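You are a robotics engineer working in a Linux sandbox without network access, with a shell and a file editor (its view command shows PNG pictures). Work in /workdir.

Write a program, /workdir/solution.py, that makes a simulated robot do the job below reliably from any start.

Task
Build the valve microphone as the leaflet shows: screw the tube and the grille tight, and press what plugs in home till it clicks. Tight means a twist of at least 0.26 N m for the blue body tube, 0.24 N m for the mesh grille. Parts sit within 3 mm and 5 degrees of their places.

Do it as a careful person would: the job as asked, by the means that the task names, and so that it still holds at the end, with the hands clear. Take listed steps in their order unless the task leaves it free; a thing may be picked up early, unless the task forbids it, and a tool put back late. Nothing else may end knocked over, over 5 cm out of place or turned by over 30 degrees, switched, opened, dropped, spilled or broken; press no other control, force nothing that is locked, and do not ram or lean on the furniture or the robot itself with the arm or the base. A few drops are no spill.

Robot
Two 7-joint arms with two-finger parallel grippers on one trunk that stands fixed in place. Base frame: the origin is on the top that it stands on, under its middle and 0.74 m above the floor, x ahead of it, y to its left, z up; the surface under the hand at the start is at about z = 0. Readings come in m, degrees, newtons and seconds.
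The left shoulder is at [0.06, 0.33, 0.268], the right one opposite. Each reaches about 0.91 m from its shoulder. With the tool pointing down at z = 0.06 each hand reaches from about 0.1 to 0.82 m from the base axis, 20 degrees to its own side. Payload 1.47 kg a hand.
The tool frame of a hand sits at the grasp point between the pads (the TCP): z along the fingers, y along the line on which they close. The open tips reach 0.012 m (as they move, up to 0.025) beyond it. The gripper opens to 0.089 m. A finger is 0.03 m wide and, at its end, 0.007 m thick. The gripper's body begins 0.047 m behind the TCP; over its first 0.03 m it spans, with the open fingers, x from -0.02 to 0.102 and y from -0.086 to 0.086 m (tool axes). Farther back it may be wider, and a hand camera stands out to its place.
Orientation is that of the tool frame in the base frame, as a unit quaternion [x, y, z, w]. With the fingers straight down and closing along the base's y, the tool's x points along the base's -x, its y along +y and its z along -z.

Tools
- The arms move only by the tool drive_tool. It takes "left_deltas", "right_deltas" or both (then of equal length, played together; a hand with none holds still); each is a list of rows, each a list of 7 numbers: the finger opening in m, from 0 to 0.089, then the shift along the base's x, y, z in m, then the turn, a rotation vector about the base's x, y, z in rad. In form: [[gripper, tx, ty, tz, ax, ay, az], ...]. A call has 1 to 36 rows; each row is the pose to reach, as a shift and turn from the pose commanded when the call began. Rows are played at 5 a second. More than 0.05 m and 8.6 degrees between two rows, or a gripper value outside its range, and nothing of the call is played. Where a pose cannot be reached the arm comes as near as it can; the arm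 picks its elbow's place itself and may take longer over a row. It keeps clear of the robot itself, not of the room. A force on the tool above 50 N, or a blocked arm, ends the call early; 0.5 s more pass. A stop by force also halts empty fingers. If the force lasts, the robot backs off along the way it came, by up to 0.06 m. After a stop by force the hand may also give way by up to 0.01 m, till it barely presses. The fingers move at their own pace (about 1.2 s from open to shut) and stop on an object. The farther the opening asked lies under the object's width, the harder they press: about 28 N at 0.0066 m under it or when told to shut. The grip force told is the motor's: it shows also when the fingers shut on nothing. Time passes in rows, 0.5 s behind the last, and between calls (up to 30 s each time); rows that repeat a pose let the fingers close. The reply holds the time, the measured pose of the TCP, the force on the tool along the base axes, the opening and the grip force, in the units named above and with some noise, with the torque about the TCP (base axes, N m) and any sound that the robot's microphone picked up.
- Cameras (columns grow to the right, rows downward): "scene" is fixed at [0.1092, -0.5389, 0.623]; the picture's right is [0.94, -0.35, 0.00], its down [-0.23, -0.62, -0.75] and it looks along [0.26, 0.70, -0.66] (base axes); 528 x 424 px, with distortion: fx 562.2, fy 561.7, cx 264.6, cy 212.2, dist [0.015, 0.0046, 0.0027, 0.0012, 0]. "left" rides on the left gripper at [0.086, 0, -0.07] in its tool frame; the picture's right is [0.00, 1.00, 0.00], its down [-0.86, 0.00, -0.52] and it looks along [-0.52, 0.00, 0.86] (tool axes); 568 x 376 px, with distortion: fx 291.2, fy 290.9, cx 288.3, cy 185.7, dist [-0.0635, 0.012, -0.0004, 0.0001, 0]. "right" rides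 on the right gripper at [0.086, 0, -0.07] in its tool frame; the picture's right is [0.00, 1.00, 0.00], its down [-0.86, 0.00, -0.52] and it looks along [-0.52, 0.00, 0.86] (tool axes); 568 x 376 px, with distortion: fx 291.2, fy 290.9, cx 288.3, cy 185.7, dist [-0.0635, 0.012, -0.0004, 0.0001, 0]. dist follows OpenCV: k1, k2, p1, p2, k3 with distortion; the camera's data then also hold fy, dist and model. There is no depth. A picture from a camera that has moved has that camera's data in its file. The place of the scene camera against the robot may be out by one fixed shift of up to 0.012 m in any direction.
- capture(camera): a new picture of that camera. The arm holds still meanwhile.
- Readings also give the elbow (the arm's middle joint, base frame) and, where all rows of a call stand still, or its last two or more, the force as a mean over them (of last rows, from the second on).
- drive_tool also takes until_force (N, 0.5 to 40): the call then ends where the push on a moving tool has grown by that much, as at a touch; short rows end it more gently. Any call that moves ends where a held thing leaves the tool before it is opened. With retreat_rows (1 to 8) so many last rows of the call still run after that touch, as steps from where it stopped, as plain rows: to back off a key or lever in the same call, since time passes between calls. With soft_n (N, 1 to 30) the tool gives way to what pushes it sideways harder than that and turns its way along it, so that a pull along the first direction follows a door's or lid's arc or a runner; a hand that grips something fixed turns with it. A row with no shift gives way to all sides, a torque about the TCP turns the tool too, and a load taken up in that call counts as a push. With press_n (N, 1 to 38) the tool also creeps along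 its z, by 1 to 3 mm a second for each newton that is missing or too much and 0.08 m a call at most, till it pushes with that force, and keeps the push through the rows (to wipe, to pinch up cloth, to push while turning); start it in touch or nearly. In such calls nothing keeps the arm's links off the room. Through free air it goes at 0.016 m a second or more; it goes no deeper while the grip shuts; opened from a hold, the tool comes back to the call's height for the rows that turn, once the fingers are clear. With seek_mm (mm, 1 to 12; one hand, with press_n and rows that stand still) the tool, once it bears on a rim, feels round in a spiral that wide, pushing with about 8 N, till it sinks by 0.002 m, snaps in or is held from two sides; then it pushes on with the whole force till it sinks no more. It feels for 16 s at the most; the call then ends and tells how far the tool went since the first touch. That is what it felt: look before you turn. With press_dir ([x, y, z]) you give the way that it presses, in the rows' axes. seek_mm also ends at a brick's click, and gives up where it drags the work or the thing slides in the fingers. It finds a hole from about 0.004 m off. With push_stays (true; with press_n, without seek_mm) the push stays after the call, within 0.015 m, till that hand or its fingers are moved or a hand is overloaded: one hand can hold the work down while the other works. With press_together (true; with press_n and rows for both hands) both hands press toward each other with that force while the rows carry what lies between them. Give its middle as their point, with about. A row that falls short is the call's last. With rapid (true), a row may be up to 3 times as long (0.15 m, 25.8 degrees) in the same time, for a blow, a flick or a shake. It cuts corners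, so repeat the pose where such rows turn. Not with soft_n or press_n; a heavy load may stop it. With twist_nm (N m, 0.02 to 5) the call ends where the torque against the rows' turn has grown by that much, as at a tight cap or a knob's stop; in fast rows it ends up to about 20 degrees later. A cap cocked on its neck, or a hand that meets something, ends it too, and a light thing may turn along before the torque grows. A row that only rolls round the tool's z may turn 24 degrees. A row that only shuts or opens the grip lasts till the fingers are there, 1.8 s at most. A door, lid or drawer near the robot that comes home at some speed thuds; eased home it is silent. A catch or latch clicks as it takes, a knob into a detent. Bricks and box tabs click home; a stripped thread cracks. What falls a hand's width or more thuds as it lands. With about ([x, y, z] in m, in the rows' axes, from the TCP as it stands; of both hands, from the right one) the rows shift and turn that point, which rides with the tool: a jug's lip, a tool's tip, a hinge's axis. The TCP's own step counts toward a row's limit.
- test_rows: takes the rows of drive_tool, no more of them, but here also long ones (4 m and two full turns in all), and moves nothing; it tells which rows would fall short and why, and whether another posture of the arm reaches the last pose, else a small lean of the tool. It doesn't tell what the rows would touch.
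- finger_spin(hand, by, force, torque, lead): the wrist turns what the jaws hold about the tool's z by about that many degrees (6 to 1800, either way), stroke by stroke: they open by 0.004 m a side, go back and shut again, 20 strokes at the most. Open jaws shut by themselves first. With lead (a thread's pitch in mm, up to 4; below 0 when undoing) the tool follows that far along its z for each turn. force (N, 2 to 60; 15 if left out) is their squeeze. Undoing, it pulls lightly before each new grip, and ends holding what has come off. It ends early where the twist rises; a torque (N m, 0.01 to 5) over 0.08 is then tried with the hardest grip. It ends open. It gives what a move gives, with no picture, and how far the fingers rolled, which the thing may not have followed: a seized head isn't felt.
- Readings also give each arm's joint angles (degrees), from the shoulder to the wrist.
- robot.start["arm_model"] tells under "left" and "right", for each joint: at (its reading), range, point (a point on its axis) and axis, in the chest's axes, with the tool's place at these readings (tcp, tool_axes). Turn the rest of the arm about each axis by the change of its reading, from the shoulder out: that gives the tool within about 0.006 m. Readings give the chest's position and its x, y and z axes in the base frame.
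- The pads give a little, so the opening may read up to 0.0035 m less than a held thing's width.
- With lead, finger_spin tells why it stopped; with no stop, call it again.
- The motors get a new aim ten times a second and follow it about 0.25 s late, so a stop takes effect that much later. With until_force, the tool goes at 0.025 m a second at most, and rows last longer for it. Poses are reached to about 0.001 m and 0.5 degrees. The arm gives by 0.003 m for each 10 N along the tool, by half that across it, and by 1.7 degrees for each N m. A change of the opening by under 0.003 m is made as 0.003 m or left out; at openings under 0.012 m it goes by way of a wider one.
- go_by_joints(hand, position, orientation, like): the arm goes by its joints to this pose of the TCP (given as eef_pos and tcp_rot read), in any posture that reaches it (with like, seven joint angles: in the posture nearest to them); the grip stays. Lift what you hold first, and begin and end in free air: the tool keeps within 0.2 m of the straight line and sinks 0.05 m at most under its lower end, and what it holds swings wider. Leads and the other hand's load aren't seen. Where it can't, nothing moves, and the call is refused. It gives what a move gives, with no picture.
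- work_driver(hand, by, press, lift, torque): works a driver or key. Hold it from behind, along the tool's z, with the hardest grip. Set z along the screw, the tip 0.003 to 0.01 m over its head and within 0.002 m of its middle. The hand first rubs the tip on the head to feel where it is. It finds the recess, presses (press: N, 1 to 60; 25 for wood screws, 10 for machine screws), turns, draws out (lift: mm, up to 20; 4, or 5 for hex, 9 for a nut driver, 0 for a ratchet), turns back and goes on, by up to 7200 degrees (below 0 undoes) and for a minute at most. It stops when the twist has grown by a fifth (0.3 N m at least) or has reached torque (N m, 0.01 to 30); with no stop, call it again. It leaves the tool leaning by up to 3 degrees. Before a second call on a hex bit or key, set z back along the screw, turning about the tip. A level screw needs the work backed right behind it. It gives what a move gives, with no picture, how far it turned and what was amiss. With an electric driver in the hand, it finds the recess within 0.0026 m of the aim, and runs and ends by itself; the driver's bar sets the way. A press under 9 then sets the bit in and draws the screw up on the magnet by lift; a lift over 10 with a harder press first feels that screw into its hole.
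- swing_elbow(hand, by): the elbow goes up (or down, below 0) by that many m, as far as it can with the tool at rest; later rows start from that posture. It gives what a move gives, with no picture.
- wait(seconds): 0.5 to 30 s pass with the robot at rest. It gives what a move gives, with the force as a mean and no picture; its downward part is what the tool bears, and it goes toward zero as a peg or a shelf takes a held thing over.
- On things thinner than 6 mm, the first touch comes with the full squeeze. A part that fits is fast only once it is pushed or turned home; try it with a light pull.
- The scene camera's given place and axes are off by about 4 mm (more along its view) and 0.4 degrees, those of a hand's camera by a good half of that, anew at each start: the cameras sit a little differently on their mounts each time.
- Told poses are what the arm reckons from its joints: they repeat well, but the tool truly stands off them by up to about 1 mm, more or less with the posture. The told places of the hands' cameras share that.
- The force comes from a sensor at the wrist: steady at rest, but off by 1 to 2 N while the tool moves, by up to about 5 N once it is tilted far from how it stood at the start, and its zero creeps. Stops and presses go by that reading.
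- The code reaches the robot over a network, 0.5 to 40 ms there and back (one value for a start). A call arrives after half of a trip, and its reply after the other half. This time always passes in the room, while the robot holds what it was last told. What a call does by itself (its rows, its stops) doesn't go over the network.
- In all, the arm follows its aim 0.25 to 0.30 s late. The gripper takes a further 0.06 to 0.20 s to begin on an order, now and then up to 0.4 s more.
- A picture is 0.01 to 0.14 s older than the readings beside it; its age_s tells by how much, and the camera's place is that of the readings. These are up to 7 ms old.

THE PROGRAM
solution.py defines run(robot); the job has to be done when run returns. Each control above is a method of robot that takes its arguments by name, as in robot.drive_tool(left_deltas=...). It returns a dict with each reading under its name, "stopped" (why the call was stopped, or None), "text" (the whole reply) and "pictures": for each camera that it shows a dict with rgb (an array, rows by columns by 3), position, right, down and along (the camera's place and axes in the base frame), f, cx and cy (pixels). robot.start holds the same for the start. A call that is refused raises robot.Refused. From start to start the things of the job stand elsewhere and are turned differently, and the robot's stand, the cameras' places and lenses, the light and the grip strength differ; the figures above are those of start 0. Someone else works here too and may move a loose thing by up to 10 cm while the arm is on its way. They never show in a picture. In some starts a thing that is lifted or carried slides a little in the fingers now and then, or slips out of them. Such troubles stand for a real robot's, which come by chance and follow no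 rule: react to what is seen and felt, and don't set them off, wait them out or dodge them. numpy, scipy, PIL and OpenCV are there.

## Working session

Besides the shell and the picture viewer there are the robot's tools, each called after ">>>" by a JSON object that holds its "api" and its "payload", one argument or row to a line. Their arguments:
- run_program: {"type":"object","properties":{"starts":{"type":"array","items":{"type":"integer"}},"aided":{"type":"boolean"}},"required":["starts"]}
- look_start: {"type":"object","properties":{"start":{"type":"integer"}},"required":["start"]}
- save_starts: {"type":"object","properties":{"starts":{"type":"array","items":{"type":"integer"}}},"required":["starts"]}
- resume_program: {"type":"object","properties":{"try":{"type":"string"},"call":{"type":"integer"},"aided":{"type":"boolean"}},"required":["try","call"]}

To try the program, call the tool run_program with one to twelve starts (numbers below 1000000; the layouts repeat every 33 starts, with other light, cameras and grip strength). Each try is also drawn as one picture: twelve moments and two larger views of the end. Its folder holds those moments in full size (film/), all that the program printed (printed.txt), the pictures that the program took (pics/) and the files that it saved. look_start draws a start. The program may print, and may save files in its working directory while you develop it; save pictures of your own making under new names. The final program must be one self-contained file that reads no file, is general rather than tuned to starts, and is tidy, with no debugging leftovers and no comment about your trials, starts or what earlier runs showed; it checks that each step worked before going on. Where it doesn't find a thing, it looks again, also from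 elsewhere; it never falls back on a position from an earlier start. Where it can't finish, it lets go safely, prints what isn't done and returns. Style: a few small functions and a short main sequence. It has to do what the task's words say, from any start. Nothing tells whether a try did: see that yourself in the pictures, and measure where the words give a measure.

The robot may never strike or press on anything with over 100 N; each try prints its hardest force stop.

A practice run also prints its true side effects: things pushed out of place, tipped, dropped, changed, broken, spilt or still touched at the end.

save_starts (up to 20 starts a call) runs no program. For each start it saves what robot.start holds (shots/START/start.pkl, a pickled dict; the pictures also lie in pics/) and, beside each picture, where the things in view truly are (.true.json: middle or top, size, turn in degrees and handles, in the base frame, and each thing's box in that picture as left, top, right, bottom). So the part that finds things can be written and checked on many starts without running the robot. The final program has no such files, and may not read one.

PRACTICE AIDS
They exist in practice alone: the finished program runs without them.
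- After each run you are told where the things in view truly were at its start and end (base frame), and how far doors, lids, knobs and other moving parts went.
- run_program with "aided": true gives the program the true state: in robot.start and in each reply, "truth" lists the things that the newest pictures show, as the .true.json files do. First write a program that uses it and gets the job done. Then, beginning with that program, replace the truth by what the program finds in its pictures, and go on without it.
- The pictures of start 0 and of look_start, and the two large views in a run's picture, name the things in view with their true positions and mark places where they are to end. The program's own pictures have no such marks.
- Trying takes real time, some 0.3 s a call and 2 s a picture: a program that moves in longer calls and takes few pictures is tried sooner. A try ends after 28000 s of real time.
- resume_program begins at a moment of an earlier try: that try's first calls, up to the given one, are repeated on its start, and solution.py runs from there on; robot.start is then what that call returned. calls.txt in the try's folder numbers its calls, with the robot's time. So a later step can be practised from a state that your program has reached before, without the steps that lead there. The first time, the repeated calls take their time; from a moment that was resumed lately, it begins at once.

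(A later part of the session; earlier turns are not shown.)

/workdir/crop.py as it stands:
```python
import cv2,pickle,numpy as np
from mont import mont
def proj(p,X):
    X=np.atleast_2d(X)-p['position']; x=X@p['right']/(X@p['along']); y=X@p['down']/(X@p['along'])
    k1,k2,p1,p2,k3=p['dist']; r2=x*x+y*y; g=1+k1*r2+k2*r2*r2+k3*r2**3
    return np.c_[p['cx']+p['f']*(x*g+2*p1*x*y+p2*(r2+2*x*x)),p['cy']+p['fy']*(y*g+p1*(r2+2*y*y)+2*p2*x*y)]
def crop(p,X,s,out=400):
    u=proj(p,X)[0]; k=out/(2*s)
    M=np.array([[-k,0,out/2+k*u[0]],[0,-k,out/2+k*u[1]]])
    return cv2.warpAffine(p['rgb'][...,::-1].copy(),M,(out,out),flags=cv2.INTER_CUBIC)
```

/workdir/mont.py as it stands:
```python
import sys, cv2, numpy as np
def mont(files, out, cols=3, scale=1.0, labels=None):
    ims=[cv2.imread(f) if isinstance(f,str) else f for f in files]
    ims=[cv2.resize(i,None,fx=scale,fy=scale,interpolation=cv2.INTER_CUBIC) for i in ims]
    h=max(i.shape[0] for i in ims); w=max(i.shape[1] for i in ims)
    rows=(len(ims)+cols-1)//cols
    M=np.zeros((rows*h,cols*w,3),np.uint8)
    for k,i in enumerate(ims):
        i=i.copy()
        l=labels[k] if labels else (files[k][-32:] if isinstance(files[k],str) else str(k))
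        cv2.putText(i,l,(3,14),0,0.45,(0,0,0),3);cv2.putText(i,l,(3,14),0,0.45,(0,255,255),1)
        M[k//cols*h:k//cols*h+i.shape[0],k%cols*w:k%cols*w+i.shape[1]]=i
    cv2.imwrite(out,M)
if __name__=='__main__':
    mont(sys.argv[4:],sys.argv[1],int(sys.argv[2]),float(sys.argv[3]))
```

View /workdir/v/a.png

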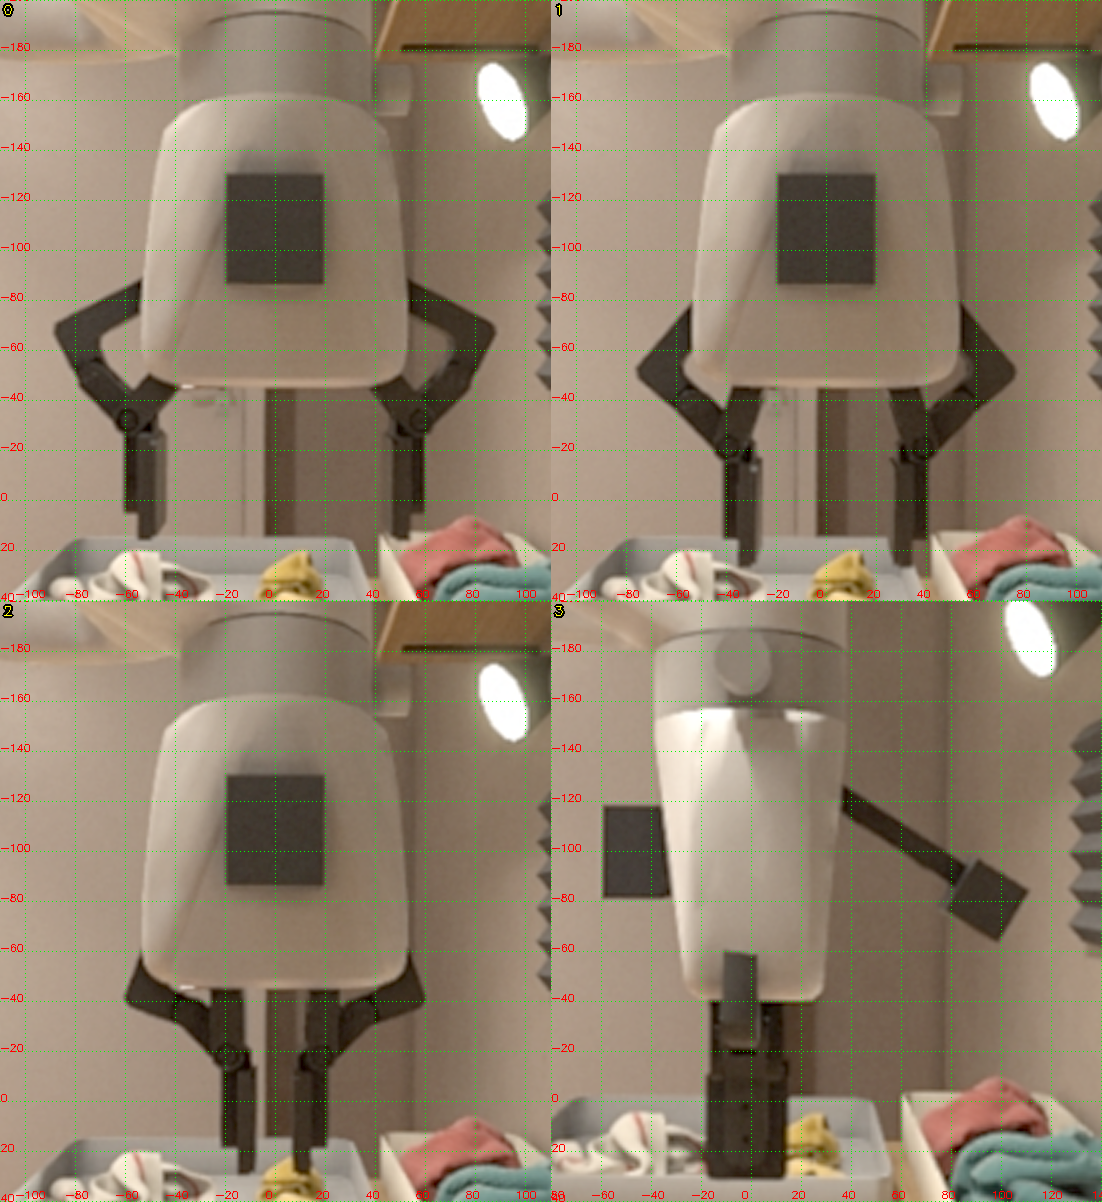

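```bash
mkdir -p /workdir/src; cd /workdir
cat > src/10_geometry.py <<'E'
# ---------------------------------------------------------------- geometry

MM = 0.001
EYE = np.eye(4)


def shift(x=0.0, y=0.0, z=0.0):
    T = np.eye(4)
    T[:3, 3] = x, y, z
    return T


def turn(axis, degrees):
    T = np.eye(4)
    T[:3, :3] = Rotation.from_euler(axis, degrees, degrees=True).as_matrix()
    return T


def frame(position, z, x):
    """The pose at this position whose z is given and whose x lies as near as can be to x."""
    z = unit(z)
    x = unit(x - z * np.dot(x, z))
    T = shift(*position)
    T[:3, :3] = np.c_[x, np.cross(z, x), z]
    return T


def nudge(T, step):
    """T shifted by step[:3] and turned about its own origin by step[3:], both in the outer axes."""
    out = shift(*(T[:3, 3] + step[:3]))
    out[:3, :3] = cv2.Rodrigues(np.array(step[3:], float))[0] @ T[:3, :3]
    return out


def step_between(A, B):
    """The step with which nudge takes A to B."""
    return np.r_[B[:3, 3] - A[:3, 3], Rotation.from_matrix(B[:3, :3] @ A[:3, :3].T).as_rotvec()]


def apply(T, points):
    return points @ np.swapaxes(T[..., :3, :3], -1, -2) + T[..., None, :3, 3]


def unit(v):
    return np.asarray(v) / (norm(v, axis=-1, keepdims=True) + 1e-12)


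Shape = namedtuple("Shape", "paint pose half bore round taper rims")


def rod(paint, diameter, z0, z1, bore=0, top=None, at=(0, 0), axes=EYE, rims=(-1, 1)):
    """A cylinder, tube or cone along z, in mm."""
    top = diameter if top is None else top
    r = (diameter + top) / 4
    return Shape(paint, axes @ shift(*np.r_[at, (z0 + z1) / 2] * MM), np.array([r, r, (z1 - z0) / 2]) * MM,
                 np.array([bore, bore]) * MM / 2, True, (top - diameter) / 2 / (z1 - z0), rims)


def bar(paint, wx, wy, z0, z1, bore=(0, 0), at=(0, 0), axes=EYE, rims=(-1, 1)):
    """A box or a rectangular tube along z, in mm."""
    return Shape(paint, axes @ shift(*np.r_[at, (z0 + z1) / 2] * MM), np.array([wx, wy, z1 - z0]) * MM / 2,
                 np.array(bore) * MM / 2, False, 0.0, rims)


def placed(shapes, T):
    return [s._replace(pose=T @ s.pose) for s in shapes]


class Solid:
    """A union of shapes that tells distances and what it hides."""

    def __init__(self, shapes):
        back = np.array([inv(s.pose) for s in shapes], np.float32)
        self.axes = back[:, :3, :3].transpose(1, 0, 2).reshape(-1, 3)
        self.origin = back[:, :3, 3].T.reshape(-1, 1)
        self.half = np.array([s.half for s in shapes], np.float32).T[..., None]
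        self.bore = np.array([s.bore if s.bore[0] else (-1, -1) for s in shapes], np.float32).T[..., None]
        self.round = np.array([[s.round] for s in shapes])
        self.taper = np.array([[s.taper] for s in shapes], np.float32)

    def distance(self, points):
        """Signed distance of each point (any leading shape) to the nearest shape."""
        flat = points.reshape(-1, 3).astype(np.float32)
        out = np.concatenate([self._distance(flat[i:i + 4000]) for i in range(0, max(len(flat), 1), 4000)])
        return out.reshape(points.shape[:-1])

    def _distance(self, points):
        x, y, z = (self.axes @ points.T + self.origin).reshape(3, len(self.round), -1)
        radius = np.sqrt(x * x + y * y)
        x = np.where(self.round, radius, np.abs(x))
        y = np.where(self.round, 0, np.abs(y))
        dx, dy, dz = x - self.half[0] - self.taper * z, y - self.half[1], np.abs(z) - self.half[2]
        dx = np.maximum(dx, np.minimum(self.bore[0] - x, self.bore[1] - y))
        outside = np.sqrt(np.maximum(dx, 0) ** 2 + np.maximum(dy, 0) ** 2 + np.maximum(dz, 0) ** 2)
        return (outside + np.minimum(np.maximum(np.maximum(dx, dy), dz), 0)).min(0)

    def hides(self, points, eye):
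        """Which points can't be seen from the eye."""
        ray, length = unit(eye - points), norm(eye - points, axis=1)
        travel, hidden = np.full(len(points), 0.0004), np.zeros(len(points), bool)
        live = np.arange(len(points))
        while len(live):
            d = self.distance(points[live] + ray[live] * travel[live, None])
            hidden[live] = d < -0.0001
            travel[live] += np.maximum(d, 0) + 0.0004 + 0.04 * travel[live]
            live = live[~hidden[live] & (travel[live] < length[live] - 0.015)]
        return hidden


def loop(half, is_round, spacing):
    """Points round a circle or a rectangle in the plane z = 0, and their outward normals."""
    if is_round:
        a = np.linspace(0, 2 * np.pi, max(12, int(2 * np.pi * half[0] / spacing)), endpoint=False)
        normals = np.c_[np.cos(a), np.sin(a), 0 * a]
        return normals * half[0], normals
    points, normals = [], []
    for k, sign in product((0, 1), (-1, 1)):
        along = spread(half[1 - k], spacing)[:, None] * EYE[1 - k, :3]
        points.append(along + sign * half[k] * EYE[k, :3])
        normals.append(np.tile(sign * EYE[k, :3], (len(along), 1)))
    return np.concatenate(points), np.concatenate(normals)


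def spread(half, spacing):
    n = max(1, round(2 * half / spacing))
    return (np.arange(n) + 0.5) * 2 * half / n - half


def outline(shape, eye, spacing):
    """Points on a shape's edges and silhouette, with the edge's direction and the way into the shape."""
    up, half, lines = EYE[2, :3], shape.half, []
    for end in shape.rims:
        walls = [(half[:2] + shape.taper * end * half[2], 1)] + [(shape.bore, -1)] * bool(shape.bore[0])
        for size, side in walls:
            points, normals = loop(size, shape.round, spacing)
            lines.append((points + end * half[2] * up, np.cross(up, normals), -side * normals - end * up))
    z = spread(half[2], spacing)[:, None]
    if shape.round:
        e = apply(inv(shape.pose), eye[None])[0]
        cosine = (half[0] + shape.taper * e[2]) / (np.hypot(e[0], e[1]) + 1e-9)
        angles = np.arctan2(e[1], e[0]) + np.array([-1, 1]) * np.arccos(cosine) if abs(cosine) < 1 else []
        corners = [half[0] * np.array([np.cos(a), np.sin(a), 0]) for a in angles]
    else:
        corners = [np.array([i * half[0], j * half[1], 0]) for i, j in product((-1, 1), repeat=2)]
    for corner in corners:
        way, one = up + shape.taper * unit(corner), np.ones_like(z)
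        lines.append((corner + z * way, one * way, -one * unit(corner)))
    if not lines:
        return np.zeros((3, 0, 3))
    points, way, inward = (np.concatenate(x) for x in zip(*lines))
    return np.array([apply(shape.pose, points), way @ shape.pose[:3, :3].T, inward @ shape.pose[:3, :3].T])


def skin(shape, spacing):
    """Points spread evenly over a shape's outer surface."""
    half, patches = shape.half, []
    for z in spread(half[2], spacing):
        patches.append(loop(half[:2] + shape.taper * z, shape.round, spacing)[0] + [0, 0, z])
    for end in (-1, 1):
        size = half[:2] + shape.taper * end * half[2]
        grid = np.array(list(product(spread(size[0], spacing), spread(size[1], spacing), [end * half[2]])))
        r = norm(grid[:, :2], axis=1)
        on = (r < size[0]) & (r >= shape.bore[0]) if shape.round else (np.abs(grid[:, :2]) >= shape.bore).any(1)
        patches.append(grid[on])
    return apply(shape.pose, np.concatenate(patches))


E
cat > src/00_head.py <<'E'
"""Builds the valve microphone of the leaflet."""
from collections import namedtuple
from itertools import product

import cv2
import numpy as np
from numpy.linalg import inv, norm
from scipy.spatial.transform import Rotation

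E
cat > build.py <<'E'
import glob
open('/workdir/mic.py','w').write(''.join(open(f).read() for f in sorted(glob.glob('/workdir/src/*.py'))).rstrip()+'\n')
E
python3 build.py
cat > ortho.py <<'E'
import pickle,cv2,numpy as np
from crop import proj
from mont import mont
from mic import *
def ortho(p,T,half,res=0.1,step=5,gamma=0.7):
    # image of plane z=0 of frame T with mm grid
    a=np.arange(-half,half+1e-6,res)/1000; A,B=np.meshgrid(a,-a); P=np.c_[A.ravel(),B.ravel(),0*A.ravel()]
    uv=proj(p,apply(T,P)).astype(np.float32).reshape(*A.shape,2)
    im=cv2.remap(p['rgb'][...,::-1].copy(),uv[...,0],uv[...,1],cv2.INTER_CUBIC); im=(255*(im/255.)**gamma).astype(np.uint8)
    for v in range(-int(half)//step*step,int(half)+1,step):
        i=int(round((v+half)/res)); j=int(round((half-v)/res))
        if 0<=i<im.shape[1]: im[::6,i]=(0,255,0); cv2.putText(im,str(v),(i-10,im.shape[0]-4),0,0.4,(255,0,0))
        if 0<=j<im.shape[0]: im[j,::6]=(0,255,0); cv2.putText(im,str(v),(0,j),0,0.4,(255,0,0))
    return im
E
python3 - <<'E'
from ortho import *
L=pickle.load(open('runs/004_start0/log.pkl','rb'))
P=lambda i:L[i][4]['pictures'][L[i][1]]
B=shift(.232,.176,0)@turn('z',-15)
ims=[ortho(P(0),B@shift(0,0,.084),30,0.1)]
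ims.append(ortho(P(0),B@shift(.055,0,.03),30,0.1))
ims.append(ortho(P(7),frame([.232,.176,.05],[np.cos(np.radians(300)),np.sin(np.radians(300)),0],np.array([np.cos(np.radians(30)),np.sin(np.radians(30)),0])),60,0.2,10))
mont(ims,'v/a.png',3,1)
E
```

```text
(no output)
```

View /workdir/v/a.png

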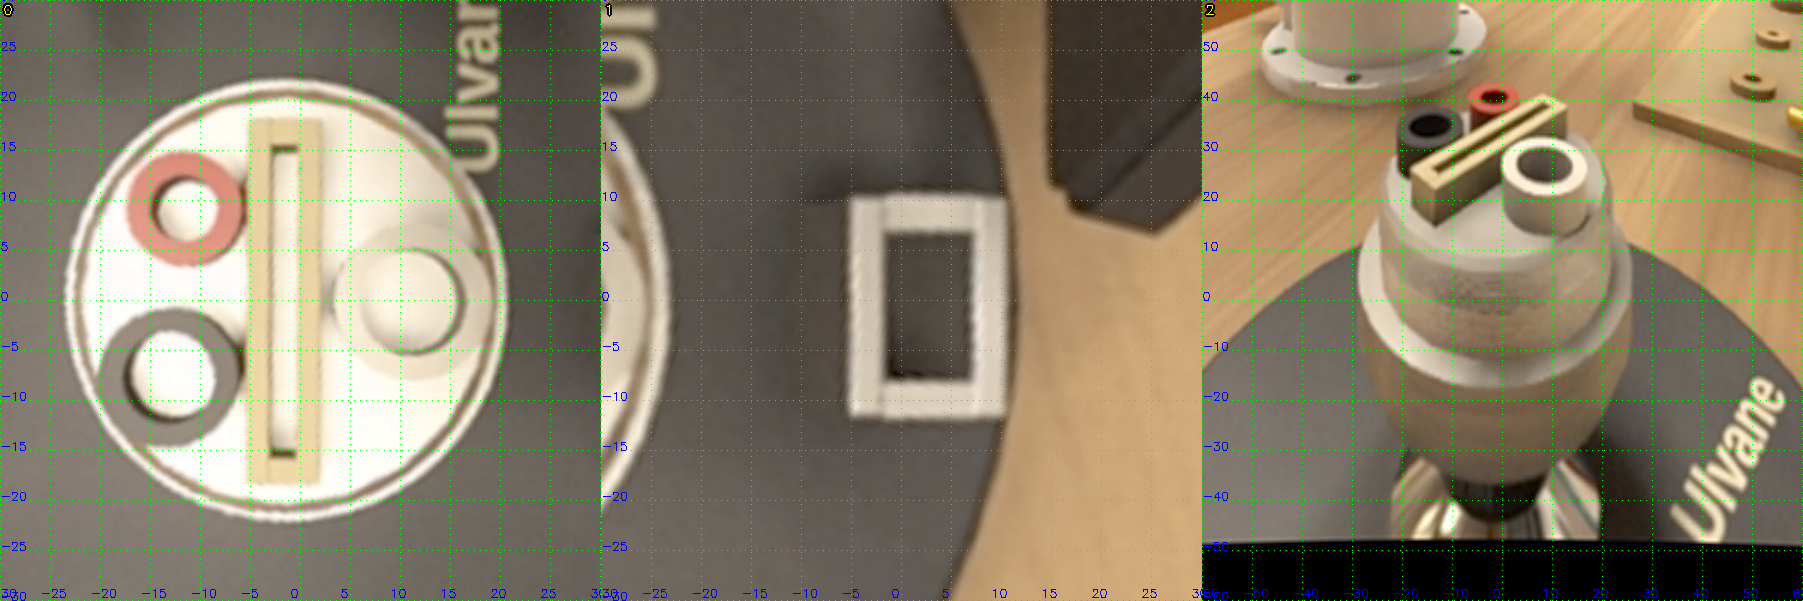

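```bash
cd /workdir; cat > solution.py <<'E'
import numpy as np, cv2, pickle, time
from scipy.spatial.transform import Rotation as Rot
CAM_P=np.array([0.086,0,-0.07]); a=np.radians(31.1)
CAM_R=np.array([[0,-np.cos(a),-np.sin(a)],[1,0,0],[0,-np.sin(a),np.cos(a)]])
def cam_pose(target, az, el, dist):
    az,el=np.radians(az),np.radians(el)
    along=np.array([np.cos(az)*np.cos(el),np.sin(az)*np.cos(el),-np.sin(el)])
    d=np.array([np.cos(az)*np.sin(el),np.sin(az)*np.sin(el),np.cos(el)])
    Rc=np.c_[np.cross(d,along),d,along]
    R=Rc@CAM_R.T
    return np.array(target)-along*dist-R@CAM_P, R
def run(robot):
    log=[]; T={t['name']:t for t in robot.start['truth']}
    def go(hand,p,R):
        try:
            return robot.go_by_joints(hand=hand,position=[float(x) for x in p],orientation=[float(x) for x in Rot.from_matrix(R).as_quat()])
        except robot.Refused as e:
            print('refused',hand,np.round(p,2),e)
    def shot(hand,name,*a):
        if not go(hand,*cam_pose(*a)): return
        w=robot.wait(seconds=0.5)
        r=robot.capture(camera=hand); r.pop('text'); r['w']=w; log.append((name,hand,a[1],a[2],r))
    D=np.diag([-1.,1,-1])
    go('left',[0.36,0.5,0.35],D)
    for hand,s in (('right',-1),('left',1)):
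        for y in (0.48,0.29,0.1): shot(hand,'survey',[0.31,s*y,0],0,90,0.36)
        b=np.array(T['microphone base']['centre'])+[0,0,0.04]
        for az in (-s*30,-s*120): shot(hand,'base',b,az,59,0.19)
        go(hand,[0.36,s*0.45,0.35],D)
    pickle.dump(log,open('log.pkl','wb'))
E
```

```text
(no output)
```

>>> {"api": "run_program", "payload": {
  "starts": [0,1,2,3,4,5,6,7,8,9,10],
  "aided": true
}}

```text
start 0: the program ran to its end; ended at 47 s after 33 calls; force stops 0; side effects: none; picture: runs/007_start0/film.png
truly, at the start (base frame, m): microphone base middle [0.232, 0.176, 0.042], turned 75.0 degrees; rubber ring middle [0.344, 0.457, 0.013], turned 27.0 degrees; brass ring middle [0.282, 0.014, 0.013], turned 2.0 degrees; copper transformer middle [0.288, 0.342, 0.016], turned 74.0 degrees; red capacitor middle [0.413, 0.397, 0.014], turned 138.0 degrees; glass valve middle [0.265, 0.497, 0.037], turned -94.0 degrees; circuit board middle [0.344, 0.532, 0.011], turned -149.0 degrees; blue body tube middle [0.427, 0.061, 0.033], turned -21.0 degrees; gold capsule middle [0.25, -0.06, 0.03], turned -90.0 degrees; mesh grille middle [0.297, -0.133, 0.036], turned 119.0 degrees; metal post middle [0.37, -0.047, 0.072], turned -90.0 degrees; pop screen middle [0.37, -0.13, 0.062], turned -90.0 degrees; purple parts board middle [0.31, -0.055, 0.017], turned -90.0 degrees; microphone leaflet middle [0.606, 0.234, 0.133], turned -87.0 degrees; beige parts board middle [0.321, 0.433, 0.011], turned -94.0 degrees; teal t-shirt middle [0.614, 0.683, 0.048], its own corners (two of the hem, then the upper outer ends) [[0.52, 0.674, 0.008], [0.624, 0.702, 0.006], [0.533, 0.554, 0.016], [0.545, 0.742, 0.005]], the middle of its top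 edge [0.724, 0.65, 0.009], 12% lying open
truly, at the end (base frame, m): microphone base middle [0.232, 0.176, 0.042], turned 75.0 degrees; rubber ring middle [0.344, 0.457, 0.013], turned 27.0 degrees; brass ring middle [0.282, 0.014, 0.013], turned 2.0 degrees; copper transformer middle [0.288, 0.342, 0.016], turned 74.0 degrees; red capacitor middle [0.413, 0.397, 0.014], turned 138.0 degrees; glass valve middle [0.265, 0.497, 0.037], turned -94.0 degrees; circuit board middle [0.344, 0.532, 0.011], turned -149.0 degrees; blue body tube middle [0.427, 0.061, 0.033], turned -21.0 degrees; gold capsule middle [0.25, -0.06, 0.03], turned -90.0 degrees; mesh grille middle [0.297, -0.133, 0.036], turned 119.0 degrees; metal post middle [0.37, -0.047, 0.072], turned -90.0 degrees; pop screen middle [0.37, -0.13, 0.062], turned -90.0 degrees; beige parts board middle [0.321, 0.433, 0.011], turned -94.0 degrees; microphone leaflet middle [0.606, 0.234, 0.133], turned -87.0 degrees

start 1: the program ran to its end; ended at 41 s after 33 calls; force stops 0; side effects: none; picture: runs/007_start1/film.png
truly, at the start (base frame, m): microphone base middle [0.364, 0.062, 0.042], turned 3.0 degrees; rubber ring middle [0.421, 0.279, 0.011], turned 2.0 degrees; brass ring middle [0.259, -0.096, 0.013], turned -95.0 degrees; copper transformer middle [0.297, 0.257, 0.016], turned 121.0 degrees; red capacitor middle [0.405, 0.218, 0.014], turned -60.0 degrees; glass valve middle [0.258, 0.415, 0.008], turned 124.0 degrees; circuit board middle [0.336, 0.173, 0.009], turned 63.0 degrees; blue body tube middle [0.437, -0.121, 0.031], turned -74.0 degrees; gold capsule middle [0.323, -0.201, 0.015], turned -178.0 degrees; mesh grille middle [0.332, -0.382, 0.027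], turned -60.0 degrees; metal post middle [0.37, -0.197, 0.072], turned -90.0 degrees; pop screen middle [0.37, -0.28, 0.062], turned -90.0 degrees; microphone leaflet middle [0.598, -0.003, 0.133], turned -91.0 degrees; purple parts board middle [0.31, -0.205, 0.017], turned -90.0 degrees; beige parts board middle [0.31, 0.285, 0.011], turned -90.0 degrees; cassette case middle [0.663, -0.304, 0.026], turned -93.0 degrees
truly, at the end (base frame, m): microphone base middle [0.364, 0.062, 0.042], turned 3.0 degrees; rubber ring middle [0.421, 0.279, 0.011], turned 2.0 degrees; brass ring middle [0.259, -0.096, 0.013], turned -95.0 degrees; copper transformer middle [0.297, 0.257, 0.016], turned 121.0 degrees; red capacitor middle [0.405, 0.218, 0.014], turned -60.0 degrees; circuit board middle [0.336, 0.173, 0.009], turned 63.0 degrees; blue body tube middle [0.437, -0.121, 0.031], turned -74.0 degrees; gold capsule middle [0.323, -0.201, 0.015], turned -178.0 degrees; mesh grille middle [0.332, -0.382, 0.027], turned -60.0 degrees; metal post middle [0.37, -0.197, 0.072], turned -90.0 degrees; pop screen middle [0.37, -0.28, 0.062], turned -90.0 degrees; beige parts board middle [0.31, 0.285, 0.011], turned -90.0 degrees; teal t-shirt middle [0.614, 0.532, 0.048], its own corners (two of the hem, then the upper outer ends) [[0.52, 0.524, 0.008], [0.625, 0.551, 0.006], [0.533, 0.403, 0.016], [0.545, 0.592, 0.005]], the middle of its top edge [0.725, 0.5, 0.009], 12% lying open; purple parts board middle [0.31, -0.205, 0.017], turned -90.0 degrees

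start 2: the program ran to its end; ended at 45 s after 33 calls; force stops 0; side effects: none; picture: runs/007_start2/film.png
truly, at the start (base frame, m): microphone base middle [0.27, 0.225, 0.042], turned 172.0 degrees; rubber ring middle [0.426, 0.534, 0.009], turned 96.0 degrees; brass ring middle [0.272, 0.026, 0.013], turned 146.0 degrees; copper transformer middle [0.368, 0.523, 0.016], turned -155.0 degrees; red capacitor middle [0.424, 0.433, 0.012], turned -26.0 degrees; glass valve middle [0.27, 0.57, 0.008], turned -168.0 degrees; circuit board middle [0.291, 0.425, 0.013], turned 127.0 degrees; blue body tube middle [0.354, 0.027, 0.035], turned -104.0 degrees; gold capsule middle [0.342, -0.149, 0.015], turned 135.0 degrees; mesh grille middle [0.358, -0.227, 0.027], turned 47.0 degrees; metal post middle [0.374, -0.049, 0.072], turned -88.0 degrees; pop screen middle [0.377, -0.132, 0.062], turned -88.0 degrees; beige parts board middle [0.31, 0.435, 0.011], turned -90.0 degrees; purple parts board middle [0.314, -0.059, 0.017], turned -88.0 degrees; microphone leaflet middle [0.597, 0.231, 0.133], turned -89.0 degrees; cassette case middle [0.663, -0.154, 0.026], turned -93.0 degrees
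truly, at the end (base frame, m): microphone base middle [0.27, 0.225, 0.042], turned 172.0 degrees; rubber ring middle [0.426, 0.534, 0.009], turned 96.0 degrees; brass ring middle [0.272, 0.026, 0.013], turned 146.0 degrees; copper transformer middle [0.368, 0.523, 0.016], turned -155.0 degrees; red capacitor middle [0.424, 0.433, 0.012], turned -26.0 degrees; glass valve middle [0.27, 0.57, 0.008], turned -168.0 degrees; circuit board middle [0.291, 0.425, 0.013], turned 127.0 degrees; blue body tube middle [0.354, 0.027, 0.035], turned -104.0 degrees; gold capsule middle [0.342, -0.149, 0.015], turned 135.0 degrees; mesh grille middle [0.358, -0.227, 0.027], turned 47.0 degrees; metal post middle [0.374, -0.049, 0.072], turned -88.0 degrees; pop screen middle [0.377, -0.132, 0.062], turned -88.0 degrees; beige parts board middle [0.31, 0.435, 0.011], turned -90.0 degrees; microphone leaflet middle [0.597, 0.231, 0.133], turned -89.0 degrees

start 3: the program ran to its end; ended at 45 s after 33 calls; force stops 0; side effects: none; picture: runs/007_start3/film.png
truly, at the start (base frame, m): microphone base middle [0.224, -0.049, 0.042], turned -34.0 degrees; rubber ring middle [0.328, 0.199, 0.013], turned -90.0 degrees; brass ring middle [0.254, -0.203, 0.013], turned -90.0 degrees; copper transformer middle [0.457, 0.247, 0.007], turned 158.0 degrees; red capacitor middle [0.234, 0.107, 0.014], turned -113.0 degrees; glass valve middle [0.261, 0.341, 0.008], turned -98.0 degrees; circuit board middle [0.424, 0.14, 0.009], turned 176.0 degrees; blue body tube middle [0.393, -0.061, 0.026], turned -130.0 degrees; gold capsule middle [0.272, -0.336, 0.015], turned 123.0 degrees; mesh grille middle [0.271, -0.496, 0.027], turned -102.0 degrees; metal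 post middle [0.37, -0.297, 0.072], turned -90.0 degrees; pop screen middle [0.37, -0.38, 0.062], turned -90.0 degrees; microphone leaflet middle [0.596, 0.016, 0.133], turned -88.0 degrees; beige parts board middle [0.31, 0.185, 0.011], turned -90.0 degrees; purple parts board middle [0.31, -0.305, 0.017], turned -90.0 degrees
truly, at the end (base frame, m): microphone base middle [0.224, -0.049, 0.042], turned -34.0 degrees; rubber ring middle [0.328, 0.199, 0.013], turned -90.0 degrees; brass ring middle [0.254, -0.203, 0.013], turned -90.0 degrees; copper transformer middle [0.457, 0.247, 0.007], turned 158.0 degrees; red capacitor middle [0.234, 0.107, 0.014], turned -113.0 degrees; glass valve middle [0.261, 0.341, 0.008], turned -98.0 degrees; circuit board middle [0.424, 0.14, 0.009], turned 176.0 degrees; blue body tube middle [0.393, -0.061, 0.026], turned -130.0 degrees; gold capsule middle [0.272, -0.336, 0.015], turned 123.0 degrees; mesh grille middle [0.271, -0.496, 0.027], turned -102.0 degrees; metal post middle [0.37, -0.297, 0.072], turned -90.0 degrees; pop screen middle [0.37, -0.38, 0.062], turned -90.0 degrees; purple parts board middle [0.31, -0.305, 0.017], turned -90.0 degrees; teal t-shirt middle [0.614, 0.432, 0.048], its own corners (two of the hem, then the upper outer ends) [[0.52, 0.424, 0.008], [0.625, 0.451, 0.006], [0.533, 0.303, 0.016], [0.545, 0.492, 0.005]], the middle of its top edge [0.724, 0.4, 0.009], 12% lying open; grey basket middle [0.225, 0.672, 0.035], turned -90.0 degrees; cream basket middle [0.622, 0.55, 0.04], turned -90.0 degrees

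start 4: the program ran to its end; ended at 60 s after 33 calls; force stops 0; side effects: none; picture: runs/007_start4/film.png
truly, at the start (base frame, m): microphone base middle [0.265, 0.183, 0.042], turned -80.0 degrees; rubber ring middle [0.377, 0.498, 0.01], turned 22.0 degrees; brass ring middle [0.242, 0.024, 0.013], turned -149.0 degrees; copper transformer middle [0.171, 0.357, 0.016], turned -9.0 degrees; red capacitor middle [0.21, 0.47, 0.014], turned 59.0 degrees; glass valve middle [0.207, 0.576, 0.008], turned -167.0 degrees; circuit board middle [0.359, 0.364, 0.013], turned -167.0 degrees; blue body tube middle [0.332, 0.022, 0.035], turned 66.0 degrees; mesh grille middle [0.234, -0.23, 0.027], turned -26.0 degrees; metal post middle [0.32, -0.047, 0.072], turned -90.0 degrees; pop screen middle [0.32, -0.13, 0.062], turned -90.0 degrees; microphone leaflet middle [0.556, 0.163, 0.133], turned -91.0 degrees; teal t-shirt middle [0.564, 0.683, 0.048], its own corners (two of the hem, then the upper outer ends) [[0.47, 0.674, 0.008], [0.574, 0.702, 0.006], [0.483, 0.554, 0.016], [0.495, 0.742, 0.005]], the middle of its top edge [0.674, 0.65, 0.009], 12% lying open; beige parts board middle [0.26, 0.435, 0.011], turned -90.0 degrees; cassette case middle [0.613, -0.154, 0.026], turned -93.0 degrees; purple parts board middle [0.26, -0.055, 0.017], turned -90.0 degrees
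truly, at the end (base frame, m): microphone base middle [0.265, 0.183, 0.042], turned -80.0 degrees; rubber ring middle [0.377, 0.498, 0.01], turned 22.0 degrees; brass ring middle [0.242, 0.024, 0.013], turned -149.0 degrees; copper transformer middle [0.171, 0.357, 0.016], turned -9.0 degrees; red capacitor middle [0.21, 0.47, 0.014], turned 59.0 degrees; glass valve middle [0.207, 0.576, 0.008], turned -167.0 degrees; circuit board middle [0.359, 0.364, 0.013], turned -167.0 degrees; blue body tube middle [0.332, 0.022, 0.035], turned 66.0 degrees; gold capsule middle [0.198, -0.146, 0.015], turned 142.0 degrees; mesh grille middle [0.234, -0.23, 0.027], turned -26.0 degrees; metal post middle [0.32, -0.047, 0.072], turned -90.0 degrees; pop screen middle [0.32, -0.13, 0.062], turned -90.0 degrees; beige parts board middle [0.26, 0.435, 0.011], turned -90.0 degrees; microphone leaflet middle [0.556, 0.163, 0.133], turned -91.0 degrees; cassette case middle [0.61, -0.31, 0.009], turned -102.0 degrees

start 5: the program ran to its end; ended at 48 s after 33 calls; force stops 0; side effects: none; picture: runs/007_start5/film.png
truly, at the start (base frame, m): microphone base middle [0.263, 0.0, 0.042], turned 121.0 degrees; rubber ring middle [0.314, 0.293, 0.013], turned -123.0 degrees; brass ring middle [0.2, -0.18, 0.013], turned -90.0 degrees; copper transformer middle [0.349, 0.22, 0.016], turned 44.0 degrees; red capacitor middle [0.332, 0.173, 0.014], turned 166.0 degrees; glass valve middle [0.218, 0.314, 0.017], turned -165.0 degrees; circuit board middle [0.265, 0.176, 0.013], turned -26.0 degrees; blue body tube middle [0.32, -0.18, 0.057], turned -90.0 degrees; gold capsule middle [0.273, -0.345, 0.015], turned -15.0 degrees; mesh grille middle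 [0.22, -0.412, 0.03], turned -107.0 degrees; metal post middle [0.32, -0.247, 0.072], turned -90.0 degrees; pop screen middle [0.32, -0.33, 0.062], turned -90.0 degrees; microphone leaflet middle [0.495, -0.02, 0.133], turned -86.0 degrees; purple parts board middle [0.26, -0.255, 0.017], turned -90.0 degrees; beige parts board middle [0.26, 0.235, 0.011], turned -90.0 degrees; cassette case middle [0.613, -0.354, 0.026], turned -93.0 degrees
truly, at the end (base frame, m): microphone base middle [0.263, 0.0, 0.042], turned 121.0 degrees; rubber ring middle [0.314, 0.293, 0.013], turned -123.0 degrees; brass ring middle [0.2, -0.18, 0.013], turned -90.0 degrees; circuit board middle [0.265, 0.176, 0.013], turned -26.0 degrees; blue body tube middle [0.32, -0.18, 0.057], turned -90.0 degrees; gold capsule middle [0.273, -0.345, 0.015], turned -15.0 degrees; mesh grille middle [0.22, -0.412, 0.03], turned -107.0 degrees; metal post middle [0.32, -0.247, 0.072], turned -90.0 degrees; pop screen middle [0.32, -0.33, 0.062], turned -90.0 degrees; teal t-shirt middle [0.564, 0.482, 0.048], its own corners (two of the hem, then the upper outer ends) [[0.47, 0.474, 0.008], [0.575, 0.501, 0.006], [0.483, 0.353, 0.016], [0.495, 0.542, 0.005]], the middle of its top edge [0.675, 0.45, 0.009], 12% lying open; purple parts board middle [0.26, -0.255, 0.017], turned -90.0 degrees; beige parts board middle [0.26, 0.235, 0.011], turned -90.0 degrees; cream basket middle [0.572, 0.6, 0.04], turned -90.0 degrees; cassette case middle [0.613, -0.354, 0.026], turned -93.0 degrees; cassette case middle [0.61, -0.51, 0.009], turned -102.0 degrees; cassette case middle [0.615, -0.35, 0.009], turned -84.0 degrees

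start 6: the program ran to its end; ended at 45 s after 33 calls; force stops 0; side effects: none; picture: runs/007_start6/film.png
truly, at the start (base frame, m): microphone base middle [0.295, -0.05, 0.042], turned -90.0 degrees; rubber ring middle [0.403, 0.232, 0.013], turned -143.0 degrees; brass ring middle [0.25, -0.23, 0.013], turned -90.0 degrees; copper transformer middle [0.346, 0.069, 0.007], turned 162.0 degrees; red capacitor middle [0.271, 0.278, 0.014], turned -177.0 degrees; glass valve middle [0.25, 0.245, 0.037], turned -90.0 degrees; circuit board middle [0.257, 0.085, 0.013], turned -122.0 degrees; blue body tube middle [0.329, -0.15, 0.029], turned 138.0 degrees; gold capsule middle [0.313, -0.332, 0.015], turned 78.0 degrees; mesh grille middle [0.348, -0.468, 0.033], turned -121.0 degrees; metal post middle [0.37, -0.297, 0.072], turned -90.0 degrees; pop screen middle [0.37, -0.38, 0.062], turned -91.0 degrees; purple parts board middle [0.31, -0.305, 0.017], turned -90.0 degrees; microphone leaflet middle [0.594, -0.048, 0.133], turned -95.0 degrees; beige parts board middle [0.31, 0.185, 0.011], turned -90.0 degrees; cassette case middle [0.663, -0.404, 0.026], turned -93.0 degrees
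truly, at the end (base frame, m): microphone base middle [0.295, -0.05, 0.042], turned -90.0 degrees; rubber ring middle [0.403, 0.232, 0.013], turned -143.0 degrees; brass ring middle [0.25, -0.23, 0.013], turned -90.0 degrees; copper transformer middle [0.346, 0.069, 0.007], turned 162.0 degrees; red capacitor middle [0.271, 0.278, 0.014], turned -177.0 degrees; glass valve middle [0.25, 0.245, 0.037], turned -90.0 degrees; circuit board middle [0.257, 0.085, 0.013], turned -122.0 degrees; blue body tube middle [0.329, -0.15, 0.029], turned 138.0 degrees; gold capsule middle [0.313, -0.332, 0.015], turned 78.0 degrees; mesh grille middle [0.348, -0.468, 0.033], turned -121.0 degrees; metal post middle [0.37, -0.297, 0.072], turned -90.0 degrees; pop screen middle [0.37, -0.38, 0.062], turned -91.0 degrees; purple parts board middle [0.31, -0.305, 0.017], turned -90.0 degrees; teal t-shirt middle [0.614, 0.432, 0.048], its own corners (two of the hem, then the upper outer ends) [[0.52, 0.424, 0.008], [0.625, 0.451, 0.006], [0.533, 0.303, 0.016], [0.545, 0.492, 0.005]], the middle of its top edge [0.724, 0.4, 0.009], 12% lying open; grey basket middle [0.225, 0.672, 0.035], turned -90.0 degrees; cream basket middle [0.622, 0.55, 0.04], turned -90.0 degrees

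start 7: the program ran to its end; ended at 41 s after 33 calls; force stops 0; side effects: none; picture: runs/007_start7/film.png
truly, at the start (base frame, m): microphone base middle [0.318, -0.038, 0.042], turned 177.0 degrees; rubber ring middle [0.303, 0.251, 0.013], turned -174.0 degrees; brass ring middle [0.233, -0.206, 0.013], turned -114.0 degrees; copper transformer middle [0.388, 0.327, 0.007], turned -73.0 degrees; red capacitor middle [0.281, 0.197, 0.014], turned -167.0 degrees; glass valve middle [0.25, 0.245, 0.037], turned -90.0 degrees; circuit board middle [0.399, 0.22, 0.01], turned 101.0 degrees; blue body tube middle [0.356, -0.147, 0.026], turned 79.0 degrees; gold capsule middle [0.328, -0.322, 0.015], turned 81.0 degrees; mesh grille middle [0.312, -0.429, 0.035], turned -174.0 degrees; metal post middle [0.37, -0.297, 0.072], turned -90.0 degrees; pop screen middle [0.37, -0.38, 0.062], turned -90.0 degrees; beige parts board middle [0.31, 0.185, 0.011], turned -90.0 degrees; microphone leaflet middle [0.556, -0.04, 0.133], turned -94.0 degrees; purple parts board middle [0.31, -0.305, 0.017], turned -90.0 degrees; teal t-shirt middle [0.614, 0.432, 0.048], its own corners (two of the hem, then the upper outer ends) [[0.52, 0.424, 0.008], [0.625, 0.451, 0.006], [0.533, 0.303, 0.016], [0.545, 0.492, 0.005]], the middle of its top edge [0.724, 0.4, 0.009], 12% lying open
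truly, at the end (base frame, m): microphone base middle [0.318, -0.038, 0.042], turned 177.0 degrees; rubber ring middle [0.303, 0.251, 0.013], turned -174.0 degrees; brass ring middle [0.233, -0.206, 0.013], turned -114.0 degrees; copper transformer middle [0.388, 0.327, 0.007], turned -73.0 degrees; red capacitor middle [0.281, 0.197, 0.014], turned -167.0 degrees; glass valve middle [0.25, 0.245, 0.037], turned -90.0 degrees; circuit board middle [0.399, 0.22, 0.01], turned 101.0 degrees; blue body tube middle [0.356, -0.147, 0.026], turned 79.0 degrees; gold capsule middle [0.328, -0.322, 0.015], turned 81.0 degrees; mesh grille middle [0.312, -0.429, 0.035], turned -174.0 degrees; metal post middle [0.37, -0.297, 0.072], turned -90.0 degrees; pop screen middle [0.37, -0.38, 0.062], turned -90.0 degrees; yellow sock middle [0.353, 0.59, 0.021], its own corners (two of the hem, then the upper outer ends) [[0.286, 0.566, 0.005], [0.371, 0.555, 0.026], [0.366, 0.604, 0.006], [0.381, 0.649, 0.009]], the middle of its top edge [0.325, 0.622, 0.03], 32% lying open; purple parts board middle [0.31, -0.305, 0.017], turned -90.0 degrees; teal t-shirt middle [0.614, 0.432, 0.048], its own corners (two of the hem, then the upper outer ends) [[0.52, 0.424, 0.008], [0.625, 0.451, 0.006], [0.533, 0.303, 0.016], [0.545, 0.492, 0.005]], the middle of its top edge [0.724, 0.4, 0.009], 12% lying open; grey basket middle [0.225, 0.672, 0.035], turned -90.0 degrees

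start 8: the program ran to its end; ended at 45 s after 33 calls; force stops 0; side effects: none; picture: runs/007_start8/film.png
truly, at the start (base frame, m): microphone base middle [0.33, 0.06, 0.042], turned 90.0 degrees; rubber ring middle [0.349, 0.297, 0.013], turned 113.0 degrees; brass ring middle [0.309, -0.129, 0.013], turned -151.0 degrees; copper transformer middle [0.361, 0.192, 0.016], turned 47.0 degrees; red capacitor middle [0.264, 0.429, 0.006], turned 130.0 degrees; glass valve middle [0.258, 0.355, 0.037], turned -92.0 degrees; circuit board middle [0.277, 0.252, 0.016], turned 11.0 degrees; blue body tube middle [0.404, -0.116, 0.035], turned -114.0 degrees; gold capsule middle [0.347, -0.242, 0.015], turned -57.0 degrees; mesh grille middle [0.33, -0.327, 0.035], turned -158.0 degrees; metal post middle [0.39, -0.192, 0.072], turned -84.0 degrees; pop screen middle [0.399, -0.275, 0.062], turned -84.0 degrees; microphone leaflet middle [0.606, 0.062, 0.133], turned -93.0 degrees; purple parts board middle [0.331, -0.206, 0.017], turned -84.0 degrees; beige parts board middle [0.316, 0.293, 0.011], turned -92.0 degrees; cassette case middle [0.663, -0.304, 0.026], turned -93.0 degrees
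truly, at the end (base frame, m): microphone base middle [0.33, 0.06, 0.042], turned 90.0 degrees; rubber ring middle [0.349, 0.297, 0.013], turned 113.0 degrees; brass ring middle [0.309, -0.129, 0.013], turned -151.0 degrees; copper transformer middle [0.361, 0.192, 0.016], turned 47.0 degrees; red capacitor middle [0.264, 0.429, 0.006], turned 130.0 degrees; glass valve middle [0.258, 0.355, 0.037], turned -92.0 degrees; circuit board middle [0.277, 0.252, 0.016], turned 11.0 degrees; blue body tube middle [0.404, -0.116, 0.035], turned -114.0 degrees; gold capsule middle [0.347, -0.242, 0.015], turned -57.0 degrees; mesh grille middle [0.33, -0.327, 0.035], turned -158.0 degrees; metal post middle [0.39, -0.192, 0.072], turned -84.0 degrees; pop screen middle [0.399, -0.275, 0.062], turned -84.0 degrees; beige parts board middle [0.316, 0.293, 0.011], turned -92.0 degrees; teal t-shirt middle [0.614, 0.533, 0.048], its own corners (two of the hem, then the upper outer ends) [[0.52, 0.524, 0.008], [0.624, 0.552, 0.006], [0.533, 0.404, 0.016], [0.545, 0.592, 0.005]], the middle of its top edge [0.724, 0.5, 0.009], 12% lying open; purple parts board middle [0.331, -0.206, 0.017], turned -84.0 degrees

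start 9: the program ran to its end; ended at 58 s after 33 calls; force stops 0; side effects: none; picture: runs/007_start9/film.png
truly, at the start (base frame, m): microphone base middle [0.279, -0.06, 0.042], turned 97.0 degrees; rubber ring middle [0.306, 0.235, 0.013], turned 71.0 degrees; brass ring middle [0.239, -0.206, 0.013], turned -90.0 degrees; red capacitor middle [0.424, 0.292, 0.006], turned 106.0 degrees; glass valve middle [0.25, 0.245, 0.037], turned -90.0 degrees; circuit board middle [0.23, 0.078, 0.01], turned 64.0 degrees; blue body tube middle [0.345, -0.232, 0.035], turned 71.0 degrees; gold capsule middle [0.297, -0.342, 0.015], turned -168.0 degrees; mesh grille middle [0.318, -0.463, 0.027], turned 102.0 degrees; metal post middle [0.37, -0.297, 0.072], turned -90.0 degrees; pop screen middle [0.37, -0.38, 0.062], turned -90.0 degrees; purple parts board middle [0.31, -0.305, 0.017], turned -90.0 degrees; beige parts board middle [0.31, 0.185, 0.011], turned -90.0 degrees; microphone leaflet middle [0.573, -0.066, 0.133], turned -86.0 degrees; cassette case middle [0.663, -0.404, 0.026], turned -93.0 degrees; cassette case middle [0.665, -0.4, 0.009], turned -84.0 degrees
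truly, at the end (base frame, m): microphone base middle [0.279, -0.06, 0.042], turned 97.0 degrees; rubber ring middle [0.306, 0.235, 0.013], turned 71.0 degrees; brass ring middle [0.239, -0.206, 0.013], turned -90.0 degrees; red capacitor middle [0.424, 0.292, 0.006], turned 106.0 degrees; circuit board middle [0.23, 0.078, 0.01], turned 64.0 degrees; blue body tube middle [0.345, -0.232, 0.035], turned 71.0 degrees; gold capsule middle [0.297, -0.342, 0.015], turned -168.0 degrees; mesh grille middle [0.318, -0.463, 0.027], turned 102.0 degrees; metal post middle [0.37, -0.297, 0.072], turned -90.0 degrees; pop screen middle [0.37, -0.38, 0.062], turned -90.0 degrees; purple parts board middle [0.31, -0.305, 0.017], turned -90.0 degrees; teal t-shirt middle [0.614, 0.432, 0.048], its own corners (two of the hem, then the upper outer ends) [[0.52, 0.424, 0.008], [0.625, 0.451, 0.006], [0.533, 0.303, 0.016], [0.545, 0.492, 0.005]], the middle of its top edge [0.724, 0.4, 0.009], 12% lying open; grey basket middle [0.225, 0.672, 0.035], turned -90.0 degrees; cream basket middle [0.622, 0.55, 0.04], turned -90.0 degrees; beige parts board middle [0.31, 0.185, 0.011], turned -90.0 degrees; cassette case middle [0.663, -0.404, 0.026], turned -93.0 degrees

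start 10: the program ran to its end; ended at 43 s after 33 calls; force stops 0; side effects: none; picture: runs/007_start10/film.png
truly, at the start (base frame, m): microphone base middle [0.279, 0.203, 0.042], turned -89.0 degrees; rubber ring middle [0.391, 0.514, 0.013], turned 17.0 degrees; brass ring middle [0.34, 0.073, 0.012], turned 17.0 degrees; copper transformer middle [0.422, 0.374, 0.016], turned 160.0 degrees; red capacitor middle [0.317, 0.331, 0.014], turned -123.0 degrees; glass valve middle [0.248, 0.599, 0.008], turned 103.0 degrees; circuit board middle [0.332, 0.376, 0.013], turned -150.0 degrees; blue body tube middle [0.42, 0.175, 0.026], turned -7.0 degrees; gold capsule middle [0.319, -0.189, 0.012], turned -152.0 degrees; mesh grille middle [0.307, -0.061, 0.036], turned -74.0 degrees; metal post middle [0.37, -0.047, 0.072], turned -90.0 degrees; pop screen middle [0.37, -0.13, 0.062], turned -90.0 degrees; beige parts board middle [0.327, 0.435, 0.011], turned -87.0 degrees; purple parts board middle [0.31, -0.055, 0.017], turned -90.0 degrees; microphone leaflet middle [0.596, 0.209, 0.133], turned -93.0 degrees; teal t-shirt middle [0.614, 0.682, 0.048], its own corners (two of the hem, then the upper outer ends) [[0.52, 0.674, 0.008], [0.625, 0.701, 0.006], [0.534, 0.553, 0.016], [0.545, 0.742, 0.005]], the middle of its top edge [0.725, 0.65, 0.009], 12% lying open
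truly, at the end (base frame, m): microphone base middle [0.279, 0.203, 0.042], turned -89.0 degrees; rubber ring middle [0.391, 0.514, 0.013], turned 17.0 degrees; brass ring middle [0.34, 0.073, 0.012], turned 17.0 degrees; copper transformer middle [0.422, 0.374, 0.016], turned 160.0 degrees; red capacitor middle [0.317, 0.331, 0.014], turned -123.0 degrees; glass valve middle [0.248, 0.599, 0.008], turned 103.0 degrees; circuit board middle [0.332, 0.376, 0.013], turned -150.0 degrees; blue body tube middle [0.42, 0.175, 0.026], turned -7.0 degrees; gold capsule middle [0.319, -0.189, 0.012], turned -152.0 degrees; mesh grille middle [0.307, -0.061, 0.036], turned -74.0 degrees; metal post middle [0.37, -0.047, 0.072], turned -90.0 degrees; pop screen middle [0.37, -0.13, 0.062], turned -90.0 degrees; beige parts board middle [0.327, 0.435, 0.011], turned -87.0 degrees; microphone leaflet middle [0.596, 0.209, 0.133], turned -93.0 degrees
```

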